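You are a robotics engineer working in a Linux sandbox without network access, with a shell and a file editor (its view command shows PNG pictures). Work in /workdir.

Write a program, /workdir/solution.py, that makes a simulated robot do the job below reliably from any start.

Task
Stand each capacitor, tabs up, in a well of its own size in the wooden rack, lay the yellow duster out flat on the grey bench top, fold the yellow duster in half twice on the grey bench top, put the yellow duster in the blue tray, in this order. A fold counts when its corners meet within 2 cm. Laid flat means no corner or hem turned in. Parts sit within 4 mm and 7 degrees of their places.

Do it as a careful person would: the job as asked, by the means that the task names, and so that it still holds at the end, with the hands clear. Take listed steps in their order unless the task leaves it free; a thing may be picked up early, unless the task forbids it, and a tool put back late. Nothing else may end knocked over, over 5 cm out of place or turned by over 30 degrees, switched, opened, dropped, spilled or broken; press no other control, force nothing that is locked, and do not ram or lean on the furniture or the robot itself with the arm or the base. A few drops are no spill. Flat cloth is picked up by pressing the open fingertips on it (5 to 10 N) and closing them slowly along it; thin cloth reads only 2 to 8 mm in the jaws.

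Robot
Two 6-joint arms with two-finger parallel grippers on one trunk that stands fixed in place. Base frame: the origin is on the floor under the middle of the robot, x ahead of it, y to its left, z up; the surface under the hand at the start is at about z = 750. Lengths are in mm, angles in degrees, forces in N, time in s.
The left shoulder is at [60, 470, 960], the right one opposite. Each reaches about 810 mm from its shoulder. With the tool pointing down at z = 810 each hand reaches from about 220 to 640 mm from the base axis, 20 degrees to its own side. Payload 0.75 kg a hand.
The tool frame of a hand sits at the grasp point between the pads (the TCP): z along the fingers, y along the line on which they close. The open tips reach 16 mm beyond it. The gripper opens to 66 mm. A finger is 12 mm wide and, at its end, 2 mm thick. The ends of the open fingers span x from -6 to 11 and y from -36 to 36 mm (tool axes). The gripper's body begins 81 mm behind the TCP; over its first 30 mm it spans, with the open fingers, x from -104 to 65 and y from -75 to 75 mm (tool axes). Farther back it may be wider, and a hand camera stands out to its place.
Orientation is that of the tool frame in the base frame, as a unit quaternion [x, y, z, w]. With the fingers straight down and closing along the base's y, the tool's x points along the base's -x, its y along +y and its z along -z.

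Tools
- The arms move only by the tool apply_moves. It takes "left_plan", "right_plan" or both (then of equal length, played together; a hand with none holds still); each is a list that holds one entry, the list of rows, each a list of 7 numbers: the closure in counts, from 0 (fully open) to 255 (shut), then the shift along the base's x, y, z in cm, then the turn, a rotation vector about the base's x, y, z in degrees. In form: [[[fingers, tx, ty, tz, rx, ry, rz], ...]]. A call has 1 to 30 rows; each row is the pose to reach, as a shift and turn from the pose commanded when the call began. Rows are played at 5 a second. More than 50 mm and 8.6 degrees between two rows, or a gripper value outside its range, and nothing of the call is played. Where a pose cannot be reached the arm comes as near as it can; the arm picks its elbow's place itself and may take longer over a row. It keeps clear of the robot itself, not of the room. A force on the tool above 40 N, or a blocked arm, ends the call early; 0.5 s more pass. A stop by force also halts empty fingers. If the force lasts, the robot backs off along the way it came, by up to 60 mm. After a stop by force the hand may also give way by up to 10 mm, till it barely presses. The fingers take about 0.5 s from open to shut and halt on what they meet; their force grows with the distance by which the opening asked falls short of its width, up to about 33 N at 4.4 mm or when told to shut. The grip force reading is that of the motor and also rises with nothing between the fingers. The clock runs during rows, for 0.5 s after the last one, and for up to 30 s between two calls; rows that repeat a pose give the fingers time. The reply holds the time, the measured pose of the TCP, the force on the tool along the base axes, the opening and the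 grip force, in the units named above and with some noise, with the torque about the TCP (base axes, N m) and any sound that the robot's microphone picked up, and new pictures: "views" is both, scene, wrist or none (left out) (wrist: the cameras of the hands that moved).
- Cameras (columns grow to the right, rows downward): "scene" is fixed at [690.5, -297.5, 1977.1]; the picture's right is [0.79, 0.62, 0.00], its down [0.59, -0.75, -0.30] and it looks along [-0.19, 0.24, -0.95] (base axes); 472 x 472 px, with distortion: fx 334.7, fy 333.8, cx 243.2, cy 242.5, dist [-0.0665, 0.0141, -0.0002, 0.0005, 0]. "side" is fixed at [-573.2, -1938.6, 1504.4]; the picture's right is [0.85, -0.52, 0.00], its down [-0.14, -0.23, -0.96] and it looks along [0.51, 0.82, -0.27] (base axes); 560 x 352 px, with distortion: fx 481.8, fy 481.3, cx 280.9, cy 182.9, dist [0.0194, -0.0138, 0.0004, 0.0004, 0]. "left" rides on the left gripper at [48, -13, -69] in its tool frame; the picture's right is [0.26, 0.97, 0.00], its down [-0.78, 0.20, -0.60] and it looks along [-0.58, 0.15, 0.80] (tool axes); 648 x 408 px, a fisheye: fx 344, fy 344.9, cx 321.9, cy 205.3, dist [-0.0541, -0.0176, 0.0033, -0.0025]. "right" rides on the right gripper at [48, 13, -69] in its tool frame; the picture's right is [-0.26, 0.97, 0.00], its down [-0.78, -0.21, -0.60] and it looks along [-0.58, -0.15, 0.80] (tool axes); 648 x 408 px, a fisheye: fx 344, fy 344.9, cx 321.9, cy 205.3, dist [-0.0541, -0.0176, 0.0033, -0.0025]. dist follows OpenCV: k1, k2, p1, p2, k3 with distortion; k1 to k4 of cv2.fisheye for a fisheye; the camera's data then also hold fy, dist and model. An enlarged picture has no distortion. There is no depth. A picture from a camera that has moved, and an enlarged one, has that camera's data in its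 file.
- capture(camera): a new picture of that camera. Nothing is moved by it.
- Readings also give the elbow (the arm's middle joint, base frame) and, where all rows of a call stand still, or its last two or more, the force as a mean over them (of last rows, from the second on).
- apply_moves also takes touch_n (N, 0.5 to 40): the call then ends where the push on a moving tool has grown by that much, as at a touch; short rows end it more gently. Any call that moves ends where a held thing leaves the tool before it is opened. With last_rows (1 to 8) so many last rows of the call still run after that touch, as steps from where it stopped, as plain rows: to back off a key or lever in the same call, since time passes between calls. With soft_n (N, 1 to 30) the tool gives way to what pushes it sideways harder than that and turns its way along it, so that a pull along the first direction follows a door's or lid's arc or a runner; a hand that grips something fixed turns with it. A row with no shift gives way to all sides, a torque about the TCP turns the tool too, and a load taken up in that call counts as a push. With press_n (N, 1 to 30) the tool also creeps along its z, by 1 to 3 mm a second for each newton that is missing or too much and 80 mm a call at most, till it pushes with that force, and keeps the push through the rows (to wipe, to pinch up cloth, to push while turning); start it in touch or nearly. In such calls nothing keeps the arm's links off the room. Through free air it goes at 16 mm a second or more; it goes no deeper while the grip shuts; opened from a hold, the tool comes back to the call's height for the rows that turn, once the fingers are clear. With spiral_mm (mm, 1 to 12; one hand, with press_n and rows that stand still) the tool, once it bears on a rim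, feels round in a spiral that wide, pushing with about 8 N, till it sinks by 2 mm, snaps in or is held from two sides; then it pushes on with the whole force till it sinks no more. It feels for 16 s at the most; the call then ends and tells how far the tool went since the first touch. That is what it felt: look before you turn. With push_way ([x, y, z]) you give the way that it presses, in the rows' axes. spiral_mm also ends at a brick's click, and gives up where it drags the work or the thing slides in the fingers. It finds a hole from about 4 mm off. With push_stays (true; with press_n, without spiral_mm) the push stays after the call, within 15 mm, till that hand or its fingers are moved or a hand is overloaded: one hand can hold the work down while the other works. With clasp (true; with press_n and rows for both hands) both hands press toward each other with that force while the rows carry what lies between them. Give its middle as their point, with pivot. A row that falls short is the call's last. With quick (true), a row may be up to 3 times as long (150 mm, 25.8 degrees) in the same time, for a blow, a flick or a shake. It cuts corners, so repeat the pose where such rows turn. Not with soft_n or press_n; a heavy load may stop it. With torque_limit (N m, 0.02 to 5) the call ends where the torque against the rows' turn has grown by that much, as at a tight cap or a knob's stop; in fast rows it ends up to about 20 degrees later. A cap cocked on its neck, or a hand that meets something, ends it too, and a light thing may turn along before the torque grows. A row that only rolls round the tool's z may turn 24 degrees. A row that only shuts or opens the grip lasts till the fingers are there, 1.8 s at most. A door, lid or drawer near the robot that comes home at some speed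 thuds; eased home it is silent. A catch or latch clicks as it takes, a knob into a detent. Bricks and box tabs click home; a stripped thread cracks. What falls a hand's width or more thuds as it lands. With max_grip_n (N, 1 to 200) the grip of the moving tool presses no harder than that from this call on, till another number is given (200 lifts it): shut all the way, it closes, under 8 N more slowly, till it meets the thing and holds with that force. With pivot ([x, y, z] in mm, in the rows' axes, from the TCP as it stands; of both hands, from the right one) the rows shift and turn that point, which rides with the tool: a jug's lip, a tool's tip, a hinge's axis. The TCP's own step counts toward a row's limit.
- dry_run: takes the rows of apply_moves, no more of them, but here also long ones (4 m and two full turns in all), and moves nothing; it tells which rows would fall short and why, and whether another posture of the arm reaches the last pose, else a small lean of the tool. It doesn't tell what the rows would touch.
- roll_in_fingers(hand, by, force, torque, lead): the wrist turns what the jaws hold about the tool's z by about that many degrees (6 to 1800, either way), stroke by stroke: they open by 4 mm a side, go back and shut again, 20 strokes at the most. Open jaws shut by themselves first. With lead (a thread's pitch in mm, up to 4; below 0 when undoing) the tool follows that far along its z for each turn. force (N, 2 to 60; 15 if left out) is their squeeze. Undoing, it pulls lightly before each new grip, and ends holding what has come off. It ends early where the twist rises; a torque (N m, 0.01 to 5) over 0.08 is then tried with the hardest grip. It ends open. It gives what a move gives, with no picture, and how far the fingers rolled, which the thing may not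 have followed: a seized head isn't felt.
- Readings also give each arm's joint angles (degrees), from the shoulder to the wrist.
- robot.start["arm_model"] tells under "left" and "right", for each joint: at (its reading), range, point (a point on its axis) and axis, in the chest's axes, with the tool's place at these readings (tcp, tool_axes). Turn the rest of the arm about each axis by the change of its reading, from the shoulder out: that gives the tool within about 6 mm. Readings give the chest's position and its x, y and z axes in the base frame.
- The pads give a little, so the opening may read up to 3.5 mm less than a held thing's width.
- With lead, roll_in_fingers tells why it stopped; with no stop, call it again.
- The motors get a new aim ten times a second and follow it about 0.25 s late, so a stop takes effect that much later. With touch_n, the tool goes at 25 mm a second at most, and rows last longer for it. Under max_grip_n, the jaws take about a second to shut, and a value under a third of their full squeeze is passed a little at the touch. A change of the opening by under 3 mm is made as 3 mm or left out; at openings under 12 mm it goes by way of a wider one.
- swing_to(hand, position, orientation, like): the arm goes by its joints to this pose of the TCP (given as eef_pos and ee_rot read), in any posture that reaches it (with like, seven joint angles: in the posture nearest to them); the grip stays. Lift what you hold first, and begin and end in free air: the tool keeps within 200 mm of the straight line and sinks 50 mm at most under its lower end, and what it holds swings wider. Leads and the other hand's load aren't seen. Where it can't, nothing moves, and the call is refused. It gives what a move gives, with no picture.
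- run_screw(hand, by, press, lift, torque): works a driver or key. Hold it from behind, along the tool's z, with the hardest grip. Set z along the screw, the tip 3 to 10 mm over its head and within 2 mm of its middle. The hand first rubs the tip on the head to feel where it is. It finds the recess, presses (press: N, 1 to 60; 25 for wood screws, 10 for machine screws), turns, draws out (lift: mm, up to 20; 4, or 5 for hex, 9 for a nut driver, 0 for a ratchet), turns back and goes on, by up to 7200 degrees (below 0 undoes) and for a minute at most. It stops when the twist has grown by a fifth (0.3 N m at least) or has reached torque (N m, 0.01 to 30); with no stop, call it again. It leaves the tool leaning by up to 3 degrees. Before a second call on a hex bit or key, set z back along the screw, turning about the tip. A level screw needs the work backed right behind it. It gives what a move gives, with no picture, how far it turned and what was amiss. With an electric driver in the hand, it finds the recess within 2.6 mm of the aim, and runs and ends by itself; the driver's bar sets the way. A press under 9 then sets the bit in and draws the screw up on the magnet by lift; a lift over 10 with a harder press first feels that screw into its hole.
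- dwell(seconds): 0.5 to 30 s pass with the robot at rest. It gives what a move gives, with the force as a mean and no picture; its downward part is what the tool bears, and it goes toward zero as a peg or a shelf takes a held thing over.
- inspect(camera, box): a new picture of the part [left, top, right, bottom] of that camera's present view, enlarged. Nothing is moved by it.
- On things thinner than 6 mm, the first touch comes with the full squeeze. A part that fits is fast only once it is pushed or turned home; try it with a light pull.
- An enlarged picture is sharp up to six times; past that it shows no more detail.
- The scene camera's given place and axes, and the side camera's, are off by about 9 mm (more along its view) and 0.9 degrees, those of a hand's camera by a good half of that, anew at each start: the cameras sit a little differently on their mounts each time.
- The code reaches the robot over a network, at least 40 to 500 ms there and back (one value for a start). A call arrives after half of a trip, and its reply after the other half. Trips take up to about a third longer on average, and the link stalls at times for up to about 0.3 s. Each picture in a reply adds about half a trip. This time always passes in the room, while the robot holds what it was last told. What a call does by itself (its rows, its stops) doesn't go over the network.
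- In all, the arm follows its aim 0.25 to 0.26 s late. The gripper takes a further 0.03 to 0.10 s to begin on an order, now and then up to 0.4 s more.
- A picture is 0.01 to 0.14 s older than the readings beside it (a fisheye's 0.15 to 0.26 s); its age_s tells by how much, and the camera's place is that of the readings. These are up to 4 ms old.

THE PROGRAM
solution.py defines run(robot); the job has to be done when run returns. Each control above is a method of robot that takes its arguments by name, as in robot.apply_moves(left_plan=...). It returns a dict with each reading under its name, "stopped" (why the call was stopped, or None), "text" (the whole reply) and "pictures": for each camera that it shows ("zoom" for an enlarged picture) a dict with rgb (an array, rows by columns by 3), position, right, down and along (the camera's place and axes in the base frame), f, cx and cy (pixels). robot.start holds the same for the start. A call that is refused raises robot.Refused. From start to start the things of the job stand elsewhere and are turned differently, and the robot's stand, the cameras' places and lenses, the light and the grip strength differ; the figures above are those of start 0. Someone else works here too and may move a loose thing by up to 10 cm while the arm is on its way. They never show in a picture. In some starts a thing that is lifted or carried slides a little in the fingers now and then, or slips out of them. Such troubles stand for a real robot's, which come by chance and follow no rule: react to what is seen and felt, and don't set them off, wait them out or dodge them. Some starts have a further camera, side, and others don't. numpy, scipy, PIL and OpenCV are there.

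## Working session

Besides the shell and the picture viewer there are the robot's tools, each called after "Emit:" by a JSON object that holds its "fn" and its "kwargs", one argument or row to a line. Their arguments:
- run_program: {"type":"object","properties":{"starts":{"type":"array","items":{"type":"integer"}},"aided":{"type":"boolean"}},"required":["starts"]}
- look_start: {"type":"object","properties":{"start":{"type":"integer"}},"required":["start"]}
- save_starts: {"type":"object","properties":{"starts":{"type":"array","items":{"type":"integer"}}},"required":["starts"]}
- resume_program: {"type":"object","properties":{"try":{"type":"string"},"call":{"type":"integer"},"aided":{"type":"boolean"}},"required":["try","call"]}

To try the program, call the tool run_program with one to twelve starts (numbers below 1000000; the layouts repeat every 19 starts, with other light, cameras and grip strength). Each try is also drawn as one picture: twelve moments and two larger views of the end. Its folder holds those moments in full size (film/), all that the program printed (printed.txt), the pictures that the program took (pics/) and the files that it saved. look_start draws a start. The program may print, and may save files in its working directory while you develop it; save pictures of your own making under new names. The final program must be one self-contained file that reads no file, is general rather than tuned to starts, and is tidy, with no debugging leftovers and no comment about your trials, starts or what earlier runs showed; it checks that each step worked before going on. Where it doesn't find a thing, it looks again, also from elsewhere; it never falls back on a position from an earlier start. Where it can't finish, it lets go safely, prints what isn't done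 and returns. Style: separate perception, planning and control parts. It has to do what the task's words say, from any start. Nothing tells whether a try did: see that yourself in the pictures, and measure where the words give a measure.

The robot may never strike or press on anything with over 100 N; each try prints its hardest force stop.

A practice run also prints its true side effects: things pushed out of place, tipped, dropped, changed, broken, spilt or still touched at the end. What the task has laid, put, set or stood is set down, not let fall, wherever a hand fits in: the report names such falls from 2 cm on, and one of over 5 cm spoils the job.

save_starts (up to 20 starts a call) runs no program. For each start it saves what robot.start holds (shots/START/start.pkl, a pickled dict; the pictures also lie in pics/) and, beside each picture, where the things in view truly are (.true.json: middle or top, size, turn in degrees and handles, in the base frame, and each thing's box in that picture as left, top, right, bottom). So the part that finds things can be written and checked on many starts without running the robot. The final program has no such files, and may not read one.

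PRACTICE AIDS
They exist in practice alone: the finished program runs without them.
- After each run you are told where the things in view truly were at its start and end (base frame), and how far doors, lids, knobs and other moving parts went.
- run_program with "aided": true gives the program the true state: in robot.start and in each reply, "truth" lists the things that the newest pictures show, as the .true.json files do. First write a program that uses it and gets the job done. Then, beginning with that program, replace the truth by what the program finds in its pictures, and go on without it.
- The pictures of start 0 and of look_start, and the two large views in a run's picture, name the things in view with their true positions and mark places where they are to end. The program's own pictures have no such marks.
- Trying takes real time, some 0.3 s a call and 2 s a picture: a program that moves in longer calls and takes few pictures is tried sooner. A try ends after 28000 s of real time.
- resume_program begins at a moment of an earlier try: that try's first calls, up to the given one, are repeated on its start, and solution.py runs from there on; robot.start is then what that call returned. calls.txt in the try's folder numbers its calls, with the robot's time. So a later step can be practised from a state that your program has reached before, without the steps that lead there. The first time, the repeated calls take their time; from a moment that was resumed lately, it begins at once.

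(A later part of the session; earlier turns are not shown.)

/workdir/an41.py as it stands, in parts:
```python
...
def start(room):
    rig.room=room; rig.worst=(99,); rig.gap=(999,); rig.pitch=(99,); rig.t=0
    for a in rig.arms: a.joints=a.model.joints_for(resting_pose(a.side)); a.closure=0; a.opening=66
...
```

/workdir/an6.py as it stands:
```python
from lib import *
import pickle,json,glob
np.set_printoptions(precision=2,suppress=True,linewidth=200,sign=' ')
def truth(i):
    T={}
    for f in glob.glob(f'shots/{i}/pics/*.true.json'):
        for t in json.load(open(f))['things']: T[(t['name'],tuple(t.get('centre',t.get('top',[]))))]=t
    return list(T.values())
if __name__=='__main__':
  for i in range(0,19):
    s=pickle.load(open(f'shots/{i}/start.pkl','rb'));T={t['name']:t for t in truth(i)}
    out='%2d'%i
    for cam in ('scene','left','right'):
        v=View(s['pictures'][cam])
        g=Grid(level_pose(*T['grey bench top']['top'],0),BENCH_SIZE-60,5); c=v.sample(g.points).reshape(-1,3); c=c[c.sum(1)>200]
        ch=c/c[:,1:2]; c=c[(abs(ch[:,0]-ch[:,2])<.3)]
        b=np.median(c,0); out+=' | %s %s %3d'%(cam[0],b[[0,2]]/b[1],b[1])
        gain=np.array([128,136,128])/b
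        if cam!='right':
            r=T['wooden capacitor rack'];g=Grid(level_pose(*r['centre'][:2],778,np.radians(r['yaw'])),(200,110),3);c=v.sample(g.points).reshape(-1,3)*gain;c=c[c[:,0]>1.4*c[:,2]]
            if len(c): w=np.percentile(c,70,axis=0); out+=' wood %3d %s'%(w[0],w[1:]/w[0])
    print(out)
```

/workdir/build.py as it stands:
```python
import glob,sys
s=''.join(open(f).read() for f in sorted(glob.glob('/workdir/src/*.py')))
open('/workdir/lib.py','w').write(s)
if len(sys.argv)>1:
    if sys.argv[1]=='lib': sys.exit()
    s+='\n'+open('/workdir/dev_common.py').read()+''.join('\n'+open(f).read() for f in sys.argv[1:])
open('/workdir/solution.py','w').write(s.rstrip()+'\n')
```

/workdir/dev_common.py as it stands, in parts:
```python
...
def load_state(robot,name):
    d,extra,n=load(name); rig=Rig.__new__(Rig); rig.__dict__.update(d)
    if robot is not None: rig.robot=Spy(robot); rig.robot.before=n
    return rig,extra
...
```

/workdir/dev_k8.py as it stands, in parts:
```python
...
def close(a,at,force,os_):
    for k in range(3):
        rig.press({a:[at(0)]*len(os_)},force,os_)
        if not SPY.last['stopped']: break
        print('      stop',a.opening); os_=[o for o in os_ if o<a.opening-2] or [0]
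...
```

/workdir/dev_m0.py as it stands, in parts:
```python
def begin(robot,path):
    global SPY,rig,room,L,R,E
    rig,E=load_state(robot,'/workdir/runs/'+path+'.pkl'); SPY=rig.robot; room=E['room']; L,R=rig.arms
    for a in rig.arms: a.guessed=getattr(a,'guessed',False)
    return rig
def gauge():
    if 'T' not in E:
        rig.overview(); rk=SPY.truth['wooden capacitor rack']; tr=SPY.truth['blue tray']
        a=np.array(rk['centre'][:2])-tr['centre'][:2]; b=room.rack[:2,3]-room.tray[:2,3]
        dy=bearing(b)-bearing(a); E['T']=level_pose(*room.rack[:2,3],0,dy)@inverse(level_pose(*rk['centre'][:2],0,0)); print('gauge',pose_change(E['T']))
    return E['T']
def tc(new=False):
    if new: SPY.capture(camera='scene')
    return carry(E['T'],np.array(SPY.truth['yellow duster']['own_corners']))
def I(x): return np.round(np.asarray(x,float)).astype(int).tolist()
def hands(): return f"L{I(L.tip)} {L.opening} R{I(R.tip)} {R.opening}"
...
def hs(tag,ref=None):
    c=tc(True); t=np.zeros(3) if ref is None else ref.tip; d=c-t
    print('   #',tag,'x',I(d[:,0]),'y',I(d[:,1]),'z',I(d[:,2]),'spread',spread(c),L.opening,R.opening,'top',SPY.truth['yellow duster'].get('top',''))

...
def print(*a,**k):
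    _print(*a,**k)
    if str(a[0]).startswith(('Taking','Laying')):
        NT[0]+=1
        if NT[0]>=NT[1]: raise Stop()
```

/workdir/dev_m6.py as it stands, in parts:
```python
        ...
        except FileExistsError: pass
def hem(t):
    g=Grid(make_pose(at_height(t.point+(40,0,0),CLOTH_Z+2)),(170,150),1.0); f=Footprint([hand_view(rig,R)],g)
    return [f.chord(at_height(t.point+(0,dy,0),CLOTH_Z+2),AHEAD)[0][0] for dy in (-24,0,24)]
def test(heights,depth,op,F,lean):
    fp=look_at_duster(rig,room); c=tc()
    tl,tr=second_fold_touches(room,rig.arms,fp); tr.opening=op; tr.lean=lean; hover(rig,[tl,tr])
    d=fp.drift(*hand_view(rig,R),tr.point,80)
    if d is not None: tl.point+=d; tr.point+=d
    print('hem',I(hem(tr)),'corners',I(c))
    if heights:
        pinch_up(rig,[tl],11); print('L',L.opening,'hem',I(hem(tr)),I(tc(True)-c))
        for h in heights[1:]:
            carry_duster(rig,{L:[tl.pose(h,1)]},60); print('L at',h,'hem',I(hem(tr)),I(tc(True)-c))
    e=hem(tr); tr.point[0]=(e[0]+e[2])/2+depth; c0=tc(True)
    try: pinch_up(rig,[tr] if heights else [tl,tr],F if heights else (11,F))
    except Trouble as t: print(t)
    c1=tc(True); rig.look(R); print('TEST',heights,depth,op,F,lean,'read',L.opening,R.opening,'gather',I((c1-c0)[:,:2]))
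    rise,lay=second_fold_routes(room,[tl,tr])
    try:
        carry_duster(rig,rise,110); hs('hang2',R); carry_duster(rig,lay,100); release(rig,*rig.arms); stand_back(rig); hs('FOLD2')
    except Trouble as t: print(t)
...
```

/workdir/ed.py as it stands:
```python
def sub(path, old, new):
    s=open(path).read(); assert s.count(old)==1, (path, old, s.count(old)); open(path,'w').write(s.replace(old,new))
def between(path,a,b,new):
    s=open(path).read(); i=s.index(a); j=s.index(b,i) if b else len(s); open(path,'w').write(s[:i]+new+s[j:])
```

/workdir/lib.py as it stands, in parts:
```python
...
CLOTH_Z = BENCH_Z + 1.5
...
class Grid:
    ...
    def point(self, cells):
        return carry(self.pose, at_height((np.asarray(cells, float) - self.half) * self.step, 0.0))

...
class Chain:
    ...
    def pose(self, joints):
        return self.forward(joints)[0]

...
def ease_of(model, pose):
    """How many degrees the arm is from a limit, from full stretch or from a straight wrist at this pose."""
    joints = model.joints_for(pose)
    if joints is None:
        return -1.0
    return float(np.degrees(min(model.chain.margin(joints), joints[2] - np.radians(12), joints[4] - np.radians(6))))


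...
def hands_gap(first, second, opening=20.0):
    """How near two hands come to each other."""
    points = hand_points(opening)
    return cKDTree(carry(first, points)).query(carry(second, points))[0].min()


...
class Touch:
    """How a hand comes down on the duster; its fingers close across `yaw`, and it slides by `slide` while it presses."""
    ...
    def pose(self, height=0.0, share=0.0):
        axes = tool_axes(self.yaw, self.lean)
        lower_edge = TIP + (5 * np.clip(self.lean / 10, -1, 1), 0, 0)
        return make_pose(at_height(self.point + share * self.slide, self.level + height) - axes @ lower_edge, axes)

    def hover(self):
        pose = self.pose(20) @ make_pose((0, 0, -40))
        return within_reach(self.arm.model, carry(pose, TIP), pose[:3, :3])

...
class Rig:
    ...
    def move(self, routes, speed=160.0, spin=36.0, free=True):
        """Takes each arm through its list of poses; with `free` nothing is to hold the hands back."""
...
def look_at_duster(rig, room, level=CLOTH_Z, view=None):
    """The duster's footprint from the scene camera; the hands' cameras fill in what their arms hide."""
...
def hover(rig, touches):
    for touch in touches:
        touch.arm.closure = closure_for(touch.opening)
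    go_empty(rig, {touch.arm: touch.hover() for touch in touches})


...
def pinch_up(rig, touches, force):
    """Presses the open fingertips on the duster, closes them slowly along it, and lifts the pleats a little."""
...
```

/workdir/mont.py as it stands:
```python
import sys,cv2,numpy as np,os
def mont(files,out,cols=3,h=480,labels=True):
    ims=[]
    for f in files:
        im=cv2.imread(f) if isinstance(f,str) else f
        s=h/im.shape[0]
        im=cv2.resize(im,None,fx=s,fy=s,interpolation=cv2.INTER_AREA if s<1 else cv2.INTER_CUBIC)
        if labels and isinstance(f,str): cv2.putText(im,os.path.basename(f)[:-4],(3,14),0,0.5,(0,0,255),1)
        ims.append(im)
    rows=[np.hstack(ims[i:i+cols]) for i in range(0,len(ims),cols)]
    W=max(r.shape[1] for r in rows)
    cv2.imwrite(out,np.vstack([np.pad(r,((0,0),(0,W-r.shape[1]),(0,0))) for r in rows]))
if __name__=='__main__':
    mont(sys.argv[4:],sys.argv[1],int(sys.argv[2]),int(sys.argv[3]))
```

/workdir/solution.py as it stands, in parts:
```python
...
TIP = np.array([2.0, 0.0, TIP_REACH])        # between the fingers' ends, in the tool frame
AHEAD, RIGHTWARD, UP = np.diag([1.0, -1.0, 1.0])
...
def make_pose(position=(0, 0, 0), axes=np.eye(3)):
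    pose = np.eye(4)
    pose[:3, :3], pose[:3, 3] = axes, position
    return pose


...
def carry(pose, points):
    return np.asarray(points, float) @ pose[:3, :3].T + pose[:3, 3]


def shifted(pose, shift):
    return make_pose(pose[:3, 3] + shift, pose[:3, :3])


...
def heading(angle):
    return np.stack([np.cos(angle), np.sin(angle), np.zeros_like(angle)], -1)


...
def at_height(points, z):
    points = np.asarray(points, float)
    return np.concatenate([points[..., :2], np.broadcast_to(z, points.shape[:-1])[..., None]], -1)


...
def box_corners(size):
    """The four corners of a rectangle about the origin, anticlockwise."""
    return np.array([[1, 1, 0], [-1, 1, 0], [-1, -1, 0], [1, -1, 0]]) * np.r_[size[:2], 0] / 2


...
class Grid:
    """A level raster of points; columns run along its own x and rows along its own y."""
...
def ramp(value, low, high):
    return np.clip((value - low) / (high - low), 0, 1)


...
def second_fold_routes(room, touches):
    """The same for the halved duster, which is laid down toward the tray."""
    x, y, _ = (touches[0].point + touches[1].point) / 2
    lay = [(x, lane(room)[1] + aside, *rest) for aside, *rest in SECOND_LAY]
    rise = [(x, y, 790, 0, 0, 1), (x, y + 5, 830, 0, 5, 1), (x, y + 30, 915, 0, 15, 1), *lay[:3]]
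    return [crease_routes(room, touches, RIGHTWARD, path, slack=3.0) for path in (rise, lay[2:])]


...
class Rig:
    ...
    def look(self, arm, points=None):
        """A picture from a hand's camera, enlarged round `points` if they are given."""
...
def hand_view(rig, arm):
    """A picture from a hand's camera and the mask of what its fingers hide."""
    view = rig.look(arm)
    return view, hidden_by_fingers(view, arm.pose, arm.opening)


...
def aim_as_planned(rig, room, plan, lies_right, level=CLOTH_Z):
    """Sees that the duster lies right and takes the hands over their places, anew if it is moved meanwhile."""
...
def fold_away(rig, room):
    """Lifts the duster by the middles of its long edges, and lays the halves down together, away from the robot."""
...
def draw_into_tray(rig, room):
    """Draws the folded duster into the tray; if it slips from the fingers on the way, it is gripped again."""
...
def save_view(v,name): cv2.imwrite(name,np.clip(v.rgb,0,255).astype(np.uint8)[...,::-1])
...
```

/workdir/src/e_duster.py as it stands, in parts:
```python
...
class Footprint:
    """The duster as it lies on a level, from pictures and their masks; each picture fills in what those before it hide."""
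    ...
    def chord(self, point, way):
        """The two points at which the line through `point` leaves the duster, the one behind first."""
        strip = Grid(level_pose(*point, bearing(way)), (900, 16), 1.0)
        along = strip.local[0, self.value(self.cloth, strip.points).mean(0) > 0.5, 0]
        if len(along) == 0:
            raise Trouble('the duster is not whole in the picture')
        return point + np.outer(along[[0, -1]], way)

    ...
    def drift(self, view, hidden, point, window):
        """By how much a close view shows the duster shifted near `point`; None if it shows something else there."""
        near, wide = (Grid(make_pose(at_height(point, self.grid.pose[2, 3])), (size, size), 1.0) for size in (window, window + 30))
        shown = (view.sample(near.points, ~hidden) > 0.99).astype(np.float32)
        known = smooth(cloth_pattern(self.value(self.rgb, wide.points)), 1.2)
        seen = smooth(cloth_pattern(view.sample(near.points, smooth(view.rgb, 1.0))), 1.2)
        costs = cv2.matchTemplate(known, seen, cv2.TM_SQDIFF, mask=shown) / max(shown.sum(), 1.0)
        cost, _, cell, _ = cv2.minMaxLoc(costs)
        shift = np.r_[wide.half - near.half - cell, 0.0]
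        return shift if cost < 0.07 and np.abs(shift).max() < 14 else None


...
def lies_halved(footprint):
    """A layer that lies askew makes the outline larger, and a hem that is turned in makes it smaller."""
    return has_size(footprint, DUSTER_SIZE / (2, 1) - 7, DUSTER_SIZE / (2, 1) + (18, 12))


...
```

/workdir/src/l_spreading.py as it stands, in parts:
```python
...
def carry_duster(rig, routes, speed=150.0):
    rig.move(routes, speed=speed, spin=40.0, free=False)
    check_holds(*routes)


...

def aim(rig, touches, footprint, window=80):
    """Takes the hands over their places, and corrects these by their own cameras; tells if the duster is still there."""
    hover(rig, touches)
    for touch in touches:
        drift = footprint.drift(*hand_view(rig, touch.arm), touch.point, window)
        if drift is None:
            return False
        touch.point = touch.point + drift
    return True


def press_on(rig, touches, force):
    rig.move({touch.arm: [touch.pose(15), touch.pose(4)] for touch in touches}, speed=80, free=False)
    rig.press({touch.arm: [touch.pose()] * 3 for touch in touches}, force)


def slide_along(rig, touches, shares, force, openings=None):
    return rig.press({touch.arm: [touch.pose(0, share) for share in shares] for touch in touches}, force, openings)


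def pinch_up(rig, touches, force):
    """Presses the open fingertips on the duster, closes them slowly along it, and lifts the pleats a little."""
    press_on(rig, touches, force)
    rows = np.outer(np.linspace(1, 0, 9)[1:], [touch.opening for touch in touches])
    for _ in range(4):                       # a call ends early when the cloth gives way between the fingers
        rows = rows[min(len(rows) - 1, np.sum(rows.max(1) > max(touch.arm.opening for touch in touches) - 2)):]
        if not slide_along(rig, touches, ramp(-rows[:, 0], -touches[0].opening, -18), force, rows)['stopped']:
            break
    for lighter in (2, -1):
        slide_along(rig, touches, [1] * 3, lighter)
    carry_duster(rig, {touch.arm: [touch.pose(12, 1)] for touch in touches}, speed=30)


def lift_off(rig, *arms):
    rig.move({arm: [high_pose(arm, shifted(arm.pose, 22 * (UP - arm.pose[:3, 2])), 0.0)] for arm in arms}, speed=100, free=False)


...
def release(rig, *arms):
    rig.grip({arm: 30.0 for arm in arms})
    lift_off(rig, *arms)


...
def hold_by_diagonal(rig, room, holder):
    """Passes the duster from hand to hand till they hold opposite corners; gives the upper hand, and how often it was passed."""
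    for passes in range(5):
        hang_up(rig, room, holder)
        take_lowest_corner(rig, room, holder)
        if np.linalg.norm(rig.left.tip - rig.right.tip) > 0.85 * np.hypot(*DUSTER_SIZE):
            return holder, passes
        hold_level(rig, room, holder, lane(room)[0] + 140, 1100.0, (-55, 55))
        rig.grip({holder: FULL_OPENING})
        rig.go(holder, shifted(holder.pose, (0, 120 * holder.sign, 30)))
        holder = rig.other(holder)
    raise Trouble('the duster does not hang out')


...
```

View /workdir/runs/083_start13/film.png

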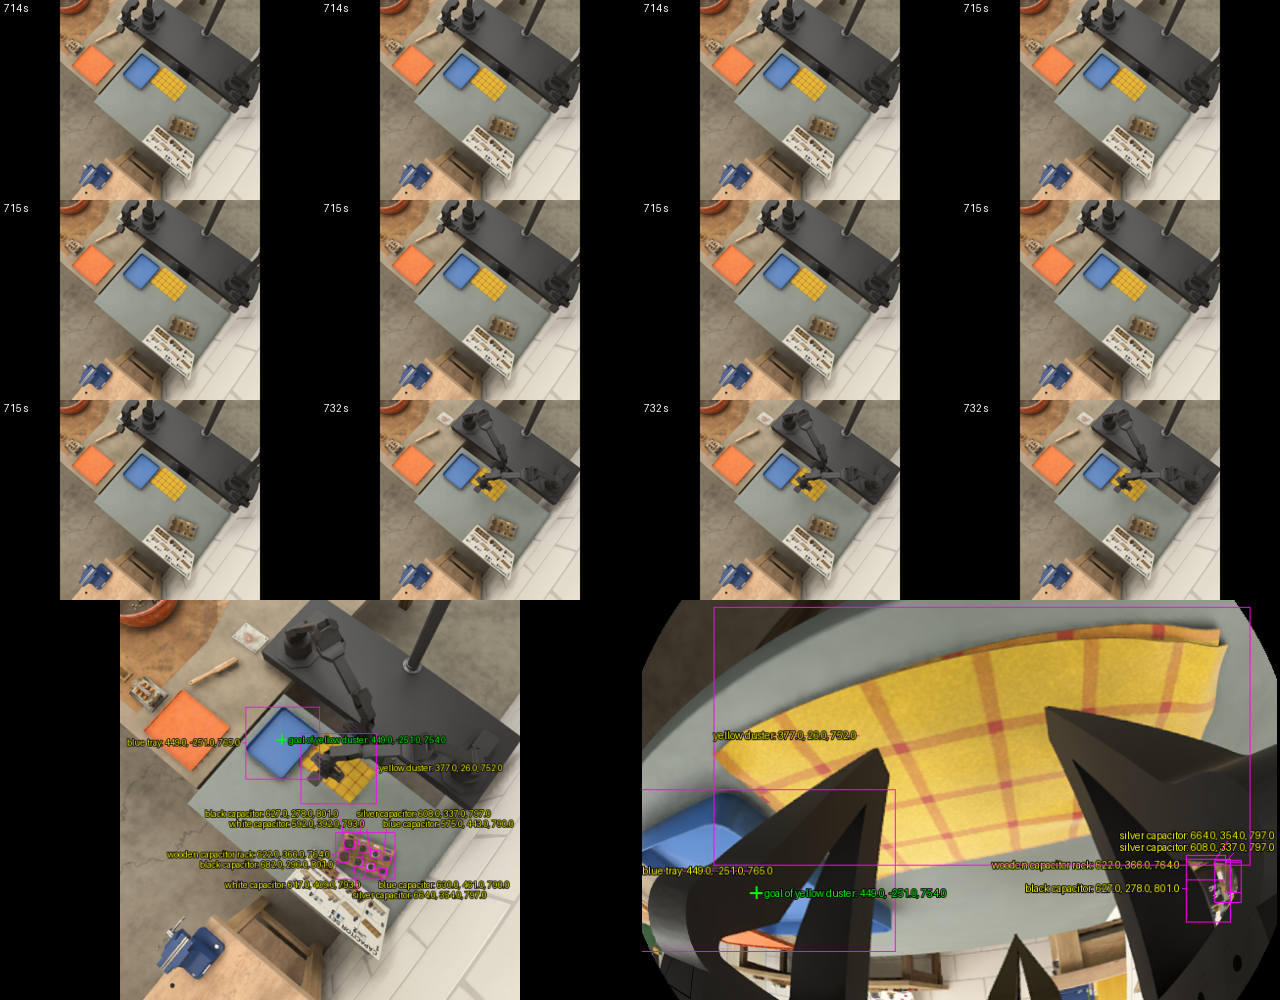

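```bash
cd /workdir && python3 build.py lib && cat > an62.py <<'EOF'
from off import *
rig,E=load_state(None,'runs/066_start13/folded.pkl'); room=E['room']; L,R=rig.arms
tl=Touch(L,np.array([463,20,CLOTH_Z]),-1,12.,60.); tr=Touch(R,np.array([291,24,CLOTH_Z]),-1,19.,48.)
for hl in (0,15,35,60):
    print(hl,[round(hands_gap(tl.pose(hl),p)) for p in (tr.pose(0),tr.pose(10),tr.pose(30),tr.hover())])
for lean in (0,3,6,9,12): print(lean,ease_of(L.model,replace(tl,lean=lean).pose(15)))
import inspect; print(inspect.getsource(hand_points))
EOF
python3 an62.py
python3 - <<'EOF'
from ed import *
sub('dev_m6.py',"        pinch_up(rig,[tl],11); print(","        rig.move({L:[tl.pose(15)],R:[tr.pose(15)]},free=False); pinch_up(rig,[tl],11); print(")
sub('dev_m6.py',"def hem(t):","def hem(t):\n    print('   ',hands())")
EOF
rm -f /tmp/ticket_*; python3 build.py dev_m0.py dev_m6.py
```

```text
0 [25, 21, 18, 24]
15 [21, 25, 21, 27]
35 [8, 12, 25, 31]
60 [13, 10, 9, 37]
0 -1.0
3 1.2194867116449408
6 4.712943534041881
9 7.305627413286608
12 9.594914875057402
def hand_points(opening):
    return np.vstack([finger_points(opening), HAND_BODY])
```

Emit:
{"fn": "resume_program", "kwargs": {
  "try": "066_start13",
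  "call": 426,
  "aided": true
}}

```text
start 13: the program ran to its end; ended at 770 s after 35 calls; force stops 0; side effects: none; picture: runs/086_start13/film.png
truly, at the start (base frame, mm): wooden capacitor rack middle [621.0, 366.0, 764.0], turned -72.0 degrees; blue capacitor middle [427.0, 353.0, 782.0], turned -123.0 degrees; blue capacitor middle [353.0, 551.0, 782.0], turned -109.0 degrees; white capacitor middle [352.0, 221.0, 785.0], turned -55.0 degrees; white capacitor middle [349.0, 462.0, 785.0], turned -62.0 degrees; silver capacitor middle [417.0, 456.0, 789.0], turned -81.0 degrees; silver capacitor middle [478.0, 445.0, 789.0], turned -80.0 degrees; black capacitor middle [476.0, 505.0, 793.0], turned -93.0 degrees; black capacitor middle [310.0, 282.0, 793.0], turned -96.0 degrees; yellow duster middle [431.0, 66.0, 768.0], its own corners [[517.0, 90.0, 751.0], [569.0, 37.0, 763.0], [298.0, 75.0, 752.0], [399.0, 164.0, 751.0]], 26% lying open; grey bench top top [600.0, 115.0, 750.0], turned 90.0 degrees; duster tray top [450.0, -250.0, 754.0], turned -90.0 degrees; blue tray middle [450.0, -250.0, 765.0], turned -90.0 degrees
truly, at the end (base frame, mm): wooden capacitor rack middle [622.0, 366.0, 764.0], turned -72.0 degrees; blue capacitor middle [630.0, 461.0, 790.0], turned -113.0 degrees; blue capacitor middle [575.0, 443.0, 790.0], turned -139.0 degrees; white capacitor middle [592.0, 392.0, 793.0], turned -25.0 degrees; white capacitor middle [647.0, 409.0, 793.0], turned -52.0 degrees; silver capacitor middle [608.0, 337.0, 797.0], turned -89.0 degrees; silver capacitor middle [664.0, 354.0, 797.0], turned -111.0 degrees; black capacitor middle [682.0, 296.0, 801.0], turned -73.0 degrees; black capacitor middle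 [627.0, 278.0, 801.0], turned -117.0 degrees; yellow duster middle [382.0, 53.0, 759.0], its own corners [[292.0, 90.0, 751.0], [284.0, 121.0, 751.0], [286.0, 125.0, 751.0], [328.0, 70.0, 751.0]], 25% lying open; grey bench top top [600.0, 115.0, 750.0], turned 90.0 degrees; duster tray top [449.0, -251.0, 754.0], turned -90.0 degrees; blue tray middle [449.0, -251.0, 765.0], turned -90.0 degrees; wire brush middle [380.0, -750.0, 770.0], turned 160.0 degrees; steel motor plate middle [120.0, -750.0, 753.0], turned 90.0 degrees
```

Emit:
{"fn": "resume_program", "kwargs": {
  "try": "066_start13",
  "call": 426,
  "aided": true
}}

```text
start 13: the program ran to its end; ended at 771 s after 38 calls; force stops 0; side effects: none; picture: runs/087_start13/film.png
truly, at the start (base frame, mm): wooden capacitor rack middle [621.0, 366.0, 764.0], turned -72.0 degrees; blue capacitor middle [427.0, 353.0, 782.0], turned -123.0 degrees; blue capacitor middle [353.0, 551.0, 782.0], turned -109.0 degrees; white capacitor middle [352.0, 221.0, 785.0], turned -55.0 degrees; white capacitor middle [349.0, 462.0, 785.0], turned -62.0 degrees; silver capacitor middle [417.0, 456.0, 789.0], turned -81.0 degrees; silver capacitor middle [478.0, 445.0, 789.0], turned -80.0 degrees; black capacitor middle [476.0, 505.0, 793.0], turned -93.0 degrees; black capacitor middle [310.0, 282.0, 793.0], turned -96.0 degrees; yellow duster middle [431.0, 66.0, 768.0], its own corners [[517.0, 90.0, 751.0], [569.0, 37.0, 763.0], [298.0, 75.0, 752.0], [399.0, 164.0, 751.0]], 26% lying open; grey bench top top [600.0, 115.0, 750.0], turned 90.0 degrees; duster tray top [450.0, -250.0, 754.0], turned -90.0 degrees; blue tray middle [450.0, -250.0, 765.0], turned -90.0 degrees
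truly, at the end (base frame, mm): wooden capacitor rack middle [622.0, 366.0, 764.0], turned -72.0 degrees; blue capacitor middle [630.0, 461.0, 790.0], turned -113.0 degrees; blue capacitor middle [575.0, 443.0, 790.0], turned -139.0 degrees; white capacitor middle [592.0, 392.0, 793.0], turned -25.0 degrees; white capacitor middle [647.0, 409.0, 793.0], turned -52.0 degrees; silver capacitor middle [608.0, 337.0, 797.0], turned -89.0 degrees; silver capacitor middle [664.0, 354.0, 797.0], turned -111.0 degrees; black capacitor middle [682.0, 296.0, 801.0], turned -73.0 degrees; black capacitor middle [627.0, 278.0, 801.0], turned -117.0 degrees; yellow duster middle [410.0, 70.0, 759.0], its own corners [[410.0, 80.0, 751.0], [416.0, 162.0, 751.0], [295.0, 120.0, 751.0], [308.0, 96.0, 751.0]], 30% lying open; grey bench top top [600.0, 115.0, 750.0], turned 90.0 degrees; duster tray top [449.0, -251.0, 754.0], turned -90.0 degrees; blue tray middle [449.0, -251.0, 765.0], turned -90.0 degrees; wire brush middle [380.0, -750.0, 770.0], turned 160.0 degrees; steel motor plate middle [120.0, -750.0, 753.0], turned 90.0 degrees
```

```bash
cd /workdir; for r in 086 087; do echo == $r; grep -vE "^  (look_at|second|aim)" runs/${r}_start13/log.txt | cut -c1-220; done
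```

```text
== 086
    drift [ 1.  0.  0.] cost 0.010
    L[457, 20, 814] 60.5 R[278, 25, 809] 48.3
hem [281, 281, 281] corners [[283, -129, 752], [285, 165, 754], [296, 176, 753], [280, -119, 761]]
  pinch_up call 438 t 736.9 L[476, 17, 777] 6.5 R[297, 23, 770] 48.3
    L[476, 17, 777] 6.5 R[297, 23, 770] 48.3
L 6.5 hem [293, 296, 294] [[24, 4, 1], [30, -3, 1], [31, -5, 1], [24, 4, 0]]
    L[479, 15, 807] 6.5 R[297, 23, 770] 48.3
L at 35 hem [300, 304, 300] [[36, 5, 1], [40, -6, 1], [41, -9, 1], [35, 6, 0]]
    L[479, 15, 807] 6.5 R[296, 23, 771] 48.3
  pinch_up call 451 t 750.6 L[479, 15, 807] 6.5 R[317, 24, 765] 3.5
TEST [12, 35] 11 48.0 9 19.0 read 6.5 3.5 gather [[-11, 19], [-6, -14], [-14, -20], [-14, 26]]
   # hang2 x [-5, -14, -11, -6] y [-19, 21, 22, -23] z [-131, -119, -114, -109] spread 46 6.5 3.5 top 
   # FOLD2 x [294, 286, 288, 330] y [86, 117, 121, 66] z [751, 751, 751, 751] spread 69 30.5 30.5 top 
== 087
    drift [ 1.  0.  0.] cost 0.010
    L[457, 20, 816] 60.5 R[278, 26, 810] 48.3
hem [281, 281, 281] corners [[283, -129, 752], [285, 165, 754], [296, 176, 753], [280, -119, 761]]
  pinch_up call 438 t 736.1 L[477, 18, 776] 5.9 R[297, 23, 770] 48.3
    L[477, 18, 776] 5.9 R[297, 23, 770] 48.3
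L 5.9 hem [293, 294, 294] [[25, 3, 1], [30, -2, 1], [31, -4, 1], [24, 4, 0]]
    L[480, 15, 811] 5.9 R[297, 23, 770] 48.3
L at 35 hem [301, 304, 302] [[39, 5, 1], [44, -6, 1], [46, -9, 1], [38, 6, 0]]
    L[479, 17, 834] 5.9 R[297, 23, 770] 48.3
L at 60 hem [310, 313, 311] [[58, 9, 1], [57, -10, 1], [60, -15, 1], [56, 9, 0]]
    L[479, 17, 834] 5.9 R[297, 23, 770] 48.3
  pinch_up call 454 t 752.0 L[480, 16, 836] 5.9 R[327, 22, 765] 10.3
TEST [12, 35, 60] 11 48.0 9 19.0 read 5.9 10.3 gather [[-7, 15], [0, -11], [-5, -14], [-8, 19]]
   # hang2 x [84, 93, -5, -10] y [-58, 16, 14, -5] z [-153, -153, -118, -116] spread 120 5.9 3.0 top 
   # FOLD2 x [412, 418, 297, 310] y [76, 158, 116, 92] z [751, 751, 751, 751] spread 128 30.0 30.0 top 
```

```bash
cd /workdir
python3 - <<'EOF'
from ed import *
sub('src/l_spreading.py',"> 0.85 * np.hypot","> 0.78 * np.hypot")
sub('src/e_duster.py',"cost < 0.07 and","cost < 0.035 and")
between('src/l_spreading.py','def aim(rig','def press_on','''def aim(rig, touches, footprint, window=80):
    """Takes the hands over their places, and corrects these by their own cameras; tells if the duster is still there."""
    hover(rig, touches)
    drifts = [footprint.drift(*hand_view(rig, touch.arm), touch.point, window) for touch in touches]
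    seen = [drift for drift in drifts if drift is not None]
    for touch, drift in zip(touches, drifts if seen else ()):
        touch.point = touch.point + (seen[0] if drift is None else drift)
    return bool(seen)


''')
between('src/l_spreading.py','def pinch_up(rig','def lift_off','''def gather(rig, touches, force):
    """Closes the pressed fingertips slowly along the duster, and eases the push so that they shut on the pleats."""
    rows = np.outer(np.linspace(1, 0, 9)[1:], [touch.opening for touch in touches])
    for _ in range(4):                       # a call ends early when the cloth gives way between the fingers
        rows = rows[min(len(rows) - 1, np.sum(rows.max(1) > max(touch.arm.opening for touch in touches) - 2)):]
        if not slide_along(rig, touches, ramp(-rows[:, 0], -touches[0].opening, -18), force, rows)['stopped']:
            break
    for lighter in (2, -1):
        slide_along(rig, touches, [1] * 3, lighter)


def pinch_up(rig, touches, force):
    """Gathers a pleat in each hand, and lifts the pleats a little."""
    press_on(rig, touches, force)
    gather(rig, touches, force)
    carry_duster(rig, {touch.arm: [touch.pose(12, 1)] for touch in touches}, speed=30)


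''')
sub('src/e_duster.py',"DUSTER_SIZE / (2, 1) + (18, 12))","DUSTER_SIZE / (2, 1) + (18, 11))")
EOF
sed -n '/^def aim(rig/,/^def lift_off/p' src/l_spreading.py | head -20; cat ed.py
cat > dev_m7.py <<'EOF'
def ticket():
    for i in range(100):
        try: os.close(os.open('/tmp/ticket_%d'%i,os.O_CREAT|os.O_EXCL)); return i
        except FileExistsError: pass
def hem(t):
    g=Grid(make_pose(at_height(t.point+(40,0,0),CLOTH_Z+2)),(170,150),1.0); f=Footprint([hand_view(rig,R)],g)
    return [f.chord(at_height(t.point+(0,dy,0),CLOTH_Z+2),AHEAD)[0][0] for dy in (-24,0,24)]
def zoom(a,tag=''):
    v=rig.look(a,carry(a.pose,TIP)+36*box_corners(np.array([2.,2]))+5*UP); save_view(v,f'z{SPY.before+len(SPY.log):04d}_{tag}.png')
def fold2(mode,depth,lift=25.):
    tl,tr=ts=aim_as_planned(rig,room,second_fold_touches,lies_halved); tr.point=tr.point+(depth-7.5)*heading(np.radians(tr.yaw))
    c=tc(); o=np.argsort(c[:,1]); print('HALVED',I(c[o]),'R at',I(tr.point),'centres',np.round((c[o[:2],1].mean()+c[o[2:],1].mean())/2,1))
    rise,lay=second_fold_routes(room,ts)
    if mode=='B': pinch_up(rig,ts,(11,9))
    elif mode=='P':
        press_on(rig,ts,(11,5)); gather(rig,[tl],11); print('   ',hands())
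        carry_duster(rig,{L:[shifted(tl.pose(lift),(-6,0,0))]},40); print('   ',hands()); zoom(R,'p'); print('   cone',I((tc(True)-c)[o,:2]))
        slide_along(rig,[tr],[0]*2,9); gather(rig,[tr],9); carry_duster(rig,{L:[tl.pose(lift)],R:[tr.pose(15)]},30)
    print('PINCH',mode,depth,hands(),'gather',I((tc(True)-c)[o,:2])); zoom(R,'d')
    carry_duster(rig,rise,110); hs('hang2',R); carry_duster(rig,lay,100); release(rig,*rig.arms)
def trial(*v):
    fold_away(rig,room); fold2(*v)
    try: draw_into_tray(rig,room)
    finally: hs('END')
def run(robot):
    k=ticket(); early=robot.start['t']<800
    begin(robot,'053_start13/dragged' if early else '080_start13/03_lay_out_flat'); gauge(); print('VARIANT',V[k%len(V)],'early',early)
    try: trial(*V[k%len(V)])
    except Trouble as t: print('TROUBLE',t)
V=[('P',10.)]
EOF
grep -n "STATE" runs/080_start13/log.txt runs/053_start13/log.txt; rm -f /tmp/ticket_*; python3 build.py dev_m0.py dev_m7.py; python3 -m pyflakes solution.py 2>/dev/null | head
```

```text
def aim(rig, touches, footprint, window=80):
    """Takes the hands over their places, and corrects these by their own cameras; tells if the duster is still there."""
    hover(rig, touches)
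    drifts = [footprint.drift(*hand_view(rig, touch.arm), touch.point, window) for touch in touches]
    seen = [drift for drift in drifts if drift is not None]
    for touch, drift in zip(touches, drifts if seen else ()):
        touch.point = touch.point + (seen[0] if drift is None else drift)
    return bool(seen)


def press_on(rig, touches, force):
    rig.move({touch.arm: [touch.pose(15), touch.pose(4)] for touch in touches}, speed=80, free=False)
    rig.press({touch.arm: [touch.pose()] * 3 for touch in touches}, force)


def slide_along(rig, touches, shares, force, openings=None):
    return rig.press({touch.arm: [touch.pose(0, share) for share in shares] for touch in touches}, force, openings)


def gather(rig, touches, force):
def sub(path, old, new):
    s=open(path).read(); assert s.count(old)==1, (path, old, s.count(old)); open(path,'w').write(s.replace(old,new))
def between(path,a,b,new):
    s=open(path).read(); i=s.index(a); j=s.index(b,i) if b else len(s); open(path,'w').write(s[:i]+new+s[j:])
runs/080_start13/log.txt:43:STATE 01_take_by_short_edge call 377 t 655.6 real 523
runs/080_start13/log.txt:100:STATE 02_take_by_short_edge call 518 t 952.4 real 1211
runs/080_start13/log.txt:112:STATE 03_lay_out_flat call 538 t 998.8 real 1303
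runs/080_start13/log.txt:121:STATE 04_fold_away call 554 t 1036.0 real 1387
runs/053_start13/log.txt:23:STATE hang call 391 t 647.3 real 82
runs/053_start13/log.txt:35:STATE dragged call 406 t 675.7 real 125
runs/053_start13/log.txt:45:STATE folded call 419 t 708.0 real 183
runs/053_start13/log.txt:54:STATE up call 432 t 730.8 real 281
runs/053_start13/log.txt:57:STATE down call 436 t 735.4 real 310
runs/053_start13/log.txt:59:STATE folded2 call 440 t 742.5 real 320
```

```bash
cd /workdir && cat > dev_m8.py <<'EOF'
def run(robot):
    global lies_halved,second_fold_touches
    begin(robot,'066_start13/folded'); gauge(); lies_halved=lambda f:True; plan=second_fold_touches
    def second_fold_touches(*a):
        ts=plan(*a); ts[1].point[1]=17.5; return ts
    try:
        fold2('P',10.); draw_into_tray.__globals__['lies_quartered']=lambda f,p=0:True; draw_into_tray(rig,room); hs('END')
    except Trouble as t: print('TROUBLE',t)
EOF
python3 build.py dev_m0.py dev_m7.py dev_m8.py
```

```text
(no output)
```

Emit:
{"fn": "resume_program", "kwargs": {
  "try": "066_start13",
  "call": 426,
  "aided": true
}}

```text
start 13: the program ran to its end; ended at 840 s after 78 calls; force stops 0; side effects: none; picture: runs/088_start13/film.png
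truly, at the start (base frame, mm): wooden capacitor rack middle [621.0, 366.0, 764.0], turned -72.0 degrees; blue capacitor middle [427.0, 353.0, 782.0], turned -123.0 degrees; blue capacitor middle [353.0, 551.0, 782.0], turned -109.0 degrees; white capacitor middle [352.0, 221.0, 785.0], turned -55.0 degrees; white capacitor middle [349.0, 462.0, 785.0], turned -62.0 degrees; silver capacitor middle [417.0, 456.0, 789.0], turned -81.0 degrees; silver capacitor middle [478.0, 445.0, 789.0], turned -80.0 degrees; black capacitor middle [476.0, 505.0, 793.0], turned -93.0 degrees; black capacitor middle [310.0, 282.0, 793.0], turned -96.0 degrees; yellow duster middle [431.0, 66.0, 768.0], its own corners [[517.0, 90.0, 751.0], [569.0, 37.0, 763.0], [298.0, 75.0, 752.0], [399.0, 164.0, 751.0]], 26% lying open; grey bench top top [600.0, 115.0, 750.0], turned 90.0 degrees; duster tray top [450.0, -250.0, 754.0], turned -90.0 degrees; blue tray middle [450.0, -250.0, 765.0], turned -90.0 degrees
truly, at the end (base frame, mm): wooden capacitor rack middle [622.0, 366.0, 764.0], turned -72.0 degrees; blue capacitor middle [630.0, 461.0, 790.0], turned -113.0 degrees; blue capacitor middle [575.0, 443.0, 790.0], turned -139.0 degrees; white capacitor middle [592.0, 392.0, 793.0], turned -25.0 degrees; white capacitor middle [647.0, 409.0, 793.0], turned -52.0 degrees; silver capacitor middle [608.0, 337.0, 797.0], turned -89.0 degrees; silver capacitor middle [664.0, 354.0, 797.0], turned -111.0 degrees; black capacitor middle [682.0, 296.0, 801.0], turned -73.0 degrees; black capacitor middle [627.0, 278.0, 801.0], turned -117.0 degrees; yellow duster middle [395.0, 54.0, 760.0], its own corners [[369.0, 44.0, 751.0], [365.0, 143.0, 753.0], [294.0, 128.0, 751.0], [278.0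, 93.0, 751.0]], 29% lying open; grey bench top top [600.0, 115.0, 750.0], turned 90.0 degrees; duster tray top [449.0, -251.0, 754.0], turned -90.0 degrees; blue tray middle [449.0, -251.0, 765.0], turned -90.0 degrees; wire brush middle [380.0, -750.0, 770.0], turned 160.0 degrees; steel motor plate middle [120.0, -750.0, 753.0], turned 90.0 degrees
```

```bash
cd /workdir; for r in 088; do echo == $r; cat runs/${r}_start13/log.txt | cut -c1-250; done; python3 mont.py v/a.png 3 420 runs/088_start13/z0*.png runs/088_start13/pics/*zoom.png
```

```text
== 088
  follow_furniture call 428 t 715.8 ([451, -256], [624, 362])
  look_at_duster call 429 t 715.8 area 59.7 frame [200, 306] [475, -129]/0.80/2 [481, 165]/0.65/0 truth [[283, -129, 752], [285, 165, 754], [296, 176, 753], [280, -119, 761]] spread 305
  second_fold_touches call 429 t 715.8 ['left [462, 20] yaw -1 lean 12', 'right [290, 24] yaw -1 lean 22']
    drift [ 2. -1.  0.] cost 0.004
    drift [ 0.  0.  0.] cost 0.010
  aim call 432 t 721.1 (True, ['left [464, 19] yaw -1 lean 12', 'right [290, 18] yaw -1 lean 22'])
HALVED [[283, -129, 752], [280, -119, 761], [285, 165, 754], [296, 176, 753]] R at [293, 17, 752] centres 23.4
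    L[466, 13, 759] 3.8 R[295, 14, 754] 48.3
    L[462, 20, 777] 3.8 R[295, 14, 754] 48.3
   cone [[11, 1], [10, 1], [14, -1], [15, -4]]
PINCH P 10.0 L[466, 19, 777] 3.8 R[297, 16, 766] 2.2 gather [[7, 14], [1, 29], [16, -2], [0, -21]]
   # hang2 x [72, 70, -4, -22] y [-90, -3, 15, -13] z [-154, -154, -133, -108] spread 131 3.8 2.4 top 
  follow_furniture call 454 t 763.2 ([451, -256], [624, 362])
  look_at_duster call 455 t 763.2 area 31.1 frame [219, 165] [475, -24]/0.51/2 [500, 117]/0.32/2 [282, -25]/0.31/1 truth [[371, 40, 751], [368, 139, 752], [299, 134, 751], [282, 100, 751]] spread 118
  crease_touches call 455 t 763.2 right [390, -12] yaw 0 lean 5
    drift [ 4.  0.  0.] cost 0.015
  aim call 457 t 768.0 (True, ['right [394, -12] yaw 0 lean 5'])
  pinch_up TROUBLE the duster is not in the fingers call 465 t 781.4
Gripping the folded duster again: the duster is not in the fingers.
  follow_furniture call 469 t 788.5 ([451, -256], [624, 362])
  look_at_duster call 470 t 788.5 area 31.3 frame [217, 169] [472, -32]/0.71/5 [283, -29]/0.32/1 [501, 112]/0.24/2 truth [[371, 40, 751], [367, 139, 753], [298, 130, 751], [282, 96, 751]] spread 116
  follow_furniture call 472 t 790.4 ([451, -256], [624, 362])
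  look_at_duster call 473 t 790.4 area 31.5 frame [218, 170] [472, -33]/0.68/4 [282, -30]/0.37/1 [501, 112]/0.23/2 [297, 127]/0.01/1 truth [[371, 40, 751], [367, 139, 753], [298, 130, 751], [282, 96, 751]] spread 116
  crease_touches call 473 t 790.4 right [390, -19] yaw -1 lean 5
    drift [ 0.  1.  0.] cost 0.009
  aim call 475 t 795.0 (True, ['right [390, -18] yaw -1 lean 5'])
  pinch_up TROUBLE the duster is not in the fingers call 483 t 807.6
Gripping the folded duster again: the duster is not in the fingers.
  follow_furniture call 487 t 814.5 ([451, -256], [624, 362])
  look_at_duster call 488 t 814.5 area 31.7 frame [217, 173] [473, -35]/0.68/5 [282, -31]/0.34/0 [501, 108]/0.14/2 [298, 123]/0.01/0 truth [[371, 40, 751], [367, 139, 753], [298, 127, 751], [282, 93, 751]] spread 114
  follow_furniture call 490 t 816.6 ([451, -256], [624, 362])
  look_at_duster call 491 t 816.6 area 31.9 frame [217, 174] [472, -36]/0.73/5 [281, -33]/0.35/1 [501, 108]/0.13/2 truth [[371, 40, 751], [367, 139, 753], [298, 127, 751], [282, 93, 751]] spread 114
  crease_touches call 491 t 816.6 right [388, -24] yaw -2 lean 5
    drift [ 0.  0.  0.] cost 0.023
  aim call 493 t 821.2 (True, ['right [388, -24] yaw -2 lean 5'])
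  pinch_up TROUBLE the duster is not in the fingers call 499 t 832.2
Gripping the folded duster again: the duster is not in the fingers.
  follow_furniture call 503 t 839.1 ([451, -256], [624, 362])
  look_at_duster call 504 t 839.1 area 32.2 frame [218, 177] [473, -37]/0.69/4 [280, -36]/0.38/2 [501, 105]/0.14/2 [296, 121]/0.08/1 truth [[371, 40, 751], [367, 139, 753], [296, 124, 751], [280, 89, 751]] spread 113
TROUBLE it does not come to lie in the tray
```

View /workdir/v/a.png

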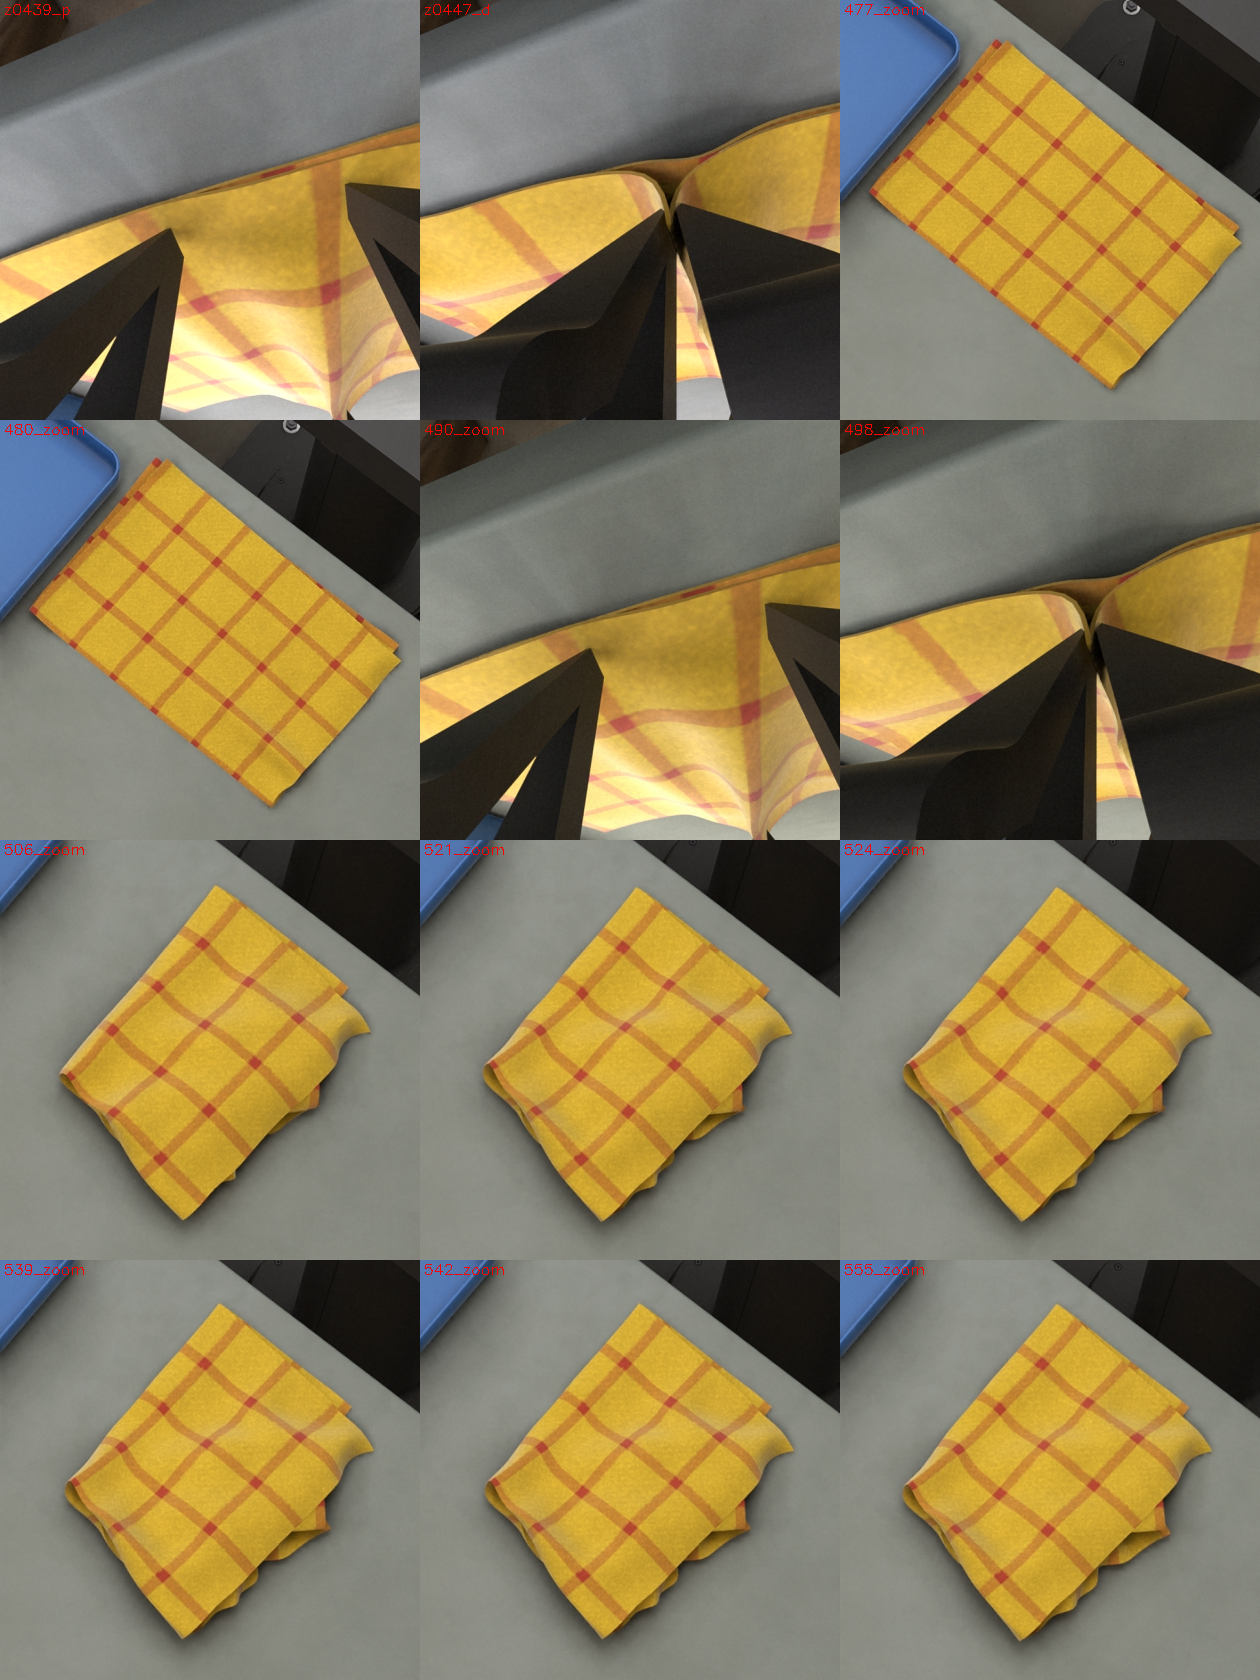

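```bash
cd /workdir && cat > dev_m8.py <<'EOF'
def close(ts,F,n):
    rows=np.outer(np.linspace(1,0,n+1)[1:],[t.opening for t in ts])
    for _ in range(4):
        rows=rows[min(len(rows)-1,np.sum(rows.max(1)>max(t.arm.opening for t in ts)-2)):]
        if not slide_along(rig,ts,[0]*len(rows),F,rows)['stopped']: break
    o=[t.arm.opening for t in ts]
    for f in (2,-1):
        if f<np.max(F): slide_along(rig,ts,[1]*3,np.minimum(f,F))
    return o
def test(mode,depth,F,n,op=48.):
    fp=look_at_duster(rig,room); tl,tr=ts=second_fold_touches(room,rig.arms,fp); tr.point[1]=20.; tr.point[0]+=depth-7.5; tr.opening=op
    c=tc(); o=np.argsort(c[:,1]); hover(rig,ts)
    if mode=='B':
        press_on(rig,ts,(11,F)); print('   ',hands()); r=close(ts,(11,F),n); h=12
    else:
        rig.move({L:[tl.pose(15)],R:[tr.pose(15)]},free=False); pinch_up(rig,[tl],11); h=35; carry_duster(rig,{L:[shifted(tl.pose(h),(-8,0,0))]},60)
        e=hem(tr); tr.point[0]=(e[0]+e[2])/2+depth; print('   cone',I((tc(True)-c)[o,:2]),'hem',I(e)); c=tc()
        press_on(rig,[tr],F); print('   ',hands()); zoom(R,'p'); r=close([tr],F,n)
    g=(tc(True)-c)[o,1]
    rig.move({L:[shifted(L.pose,(0,0,25))],R:[shifted(R.pose,(0,0,30))]},speed=50,free=False); zoom(R,'d')
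    print('TEST',mode,depth,F,n,op,'read',r,hands(),'gather',I(g),'ratio %.2f'%((g[0]-g[2])/(g[1]-g[3])),'lifted',I((tc(True)-c)[o,1]))
V=[('B',10,2,8),('B',10,2,2),('S',12,2,8),('S',12,2,2)]
def run(robot):
    k=ticket(); begin(robot,'066_start13/folded'); gauge(); test(*V[k])
EOF
rm -f /tmp/ticket_*; python3 build.py dev_m0.py dev_m7.py dev_m8.py
```

```text
(no output)
```

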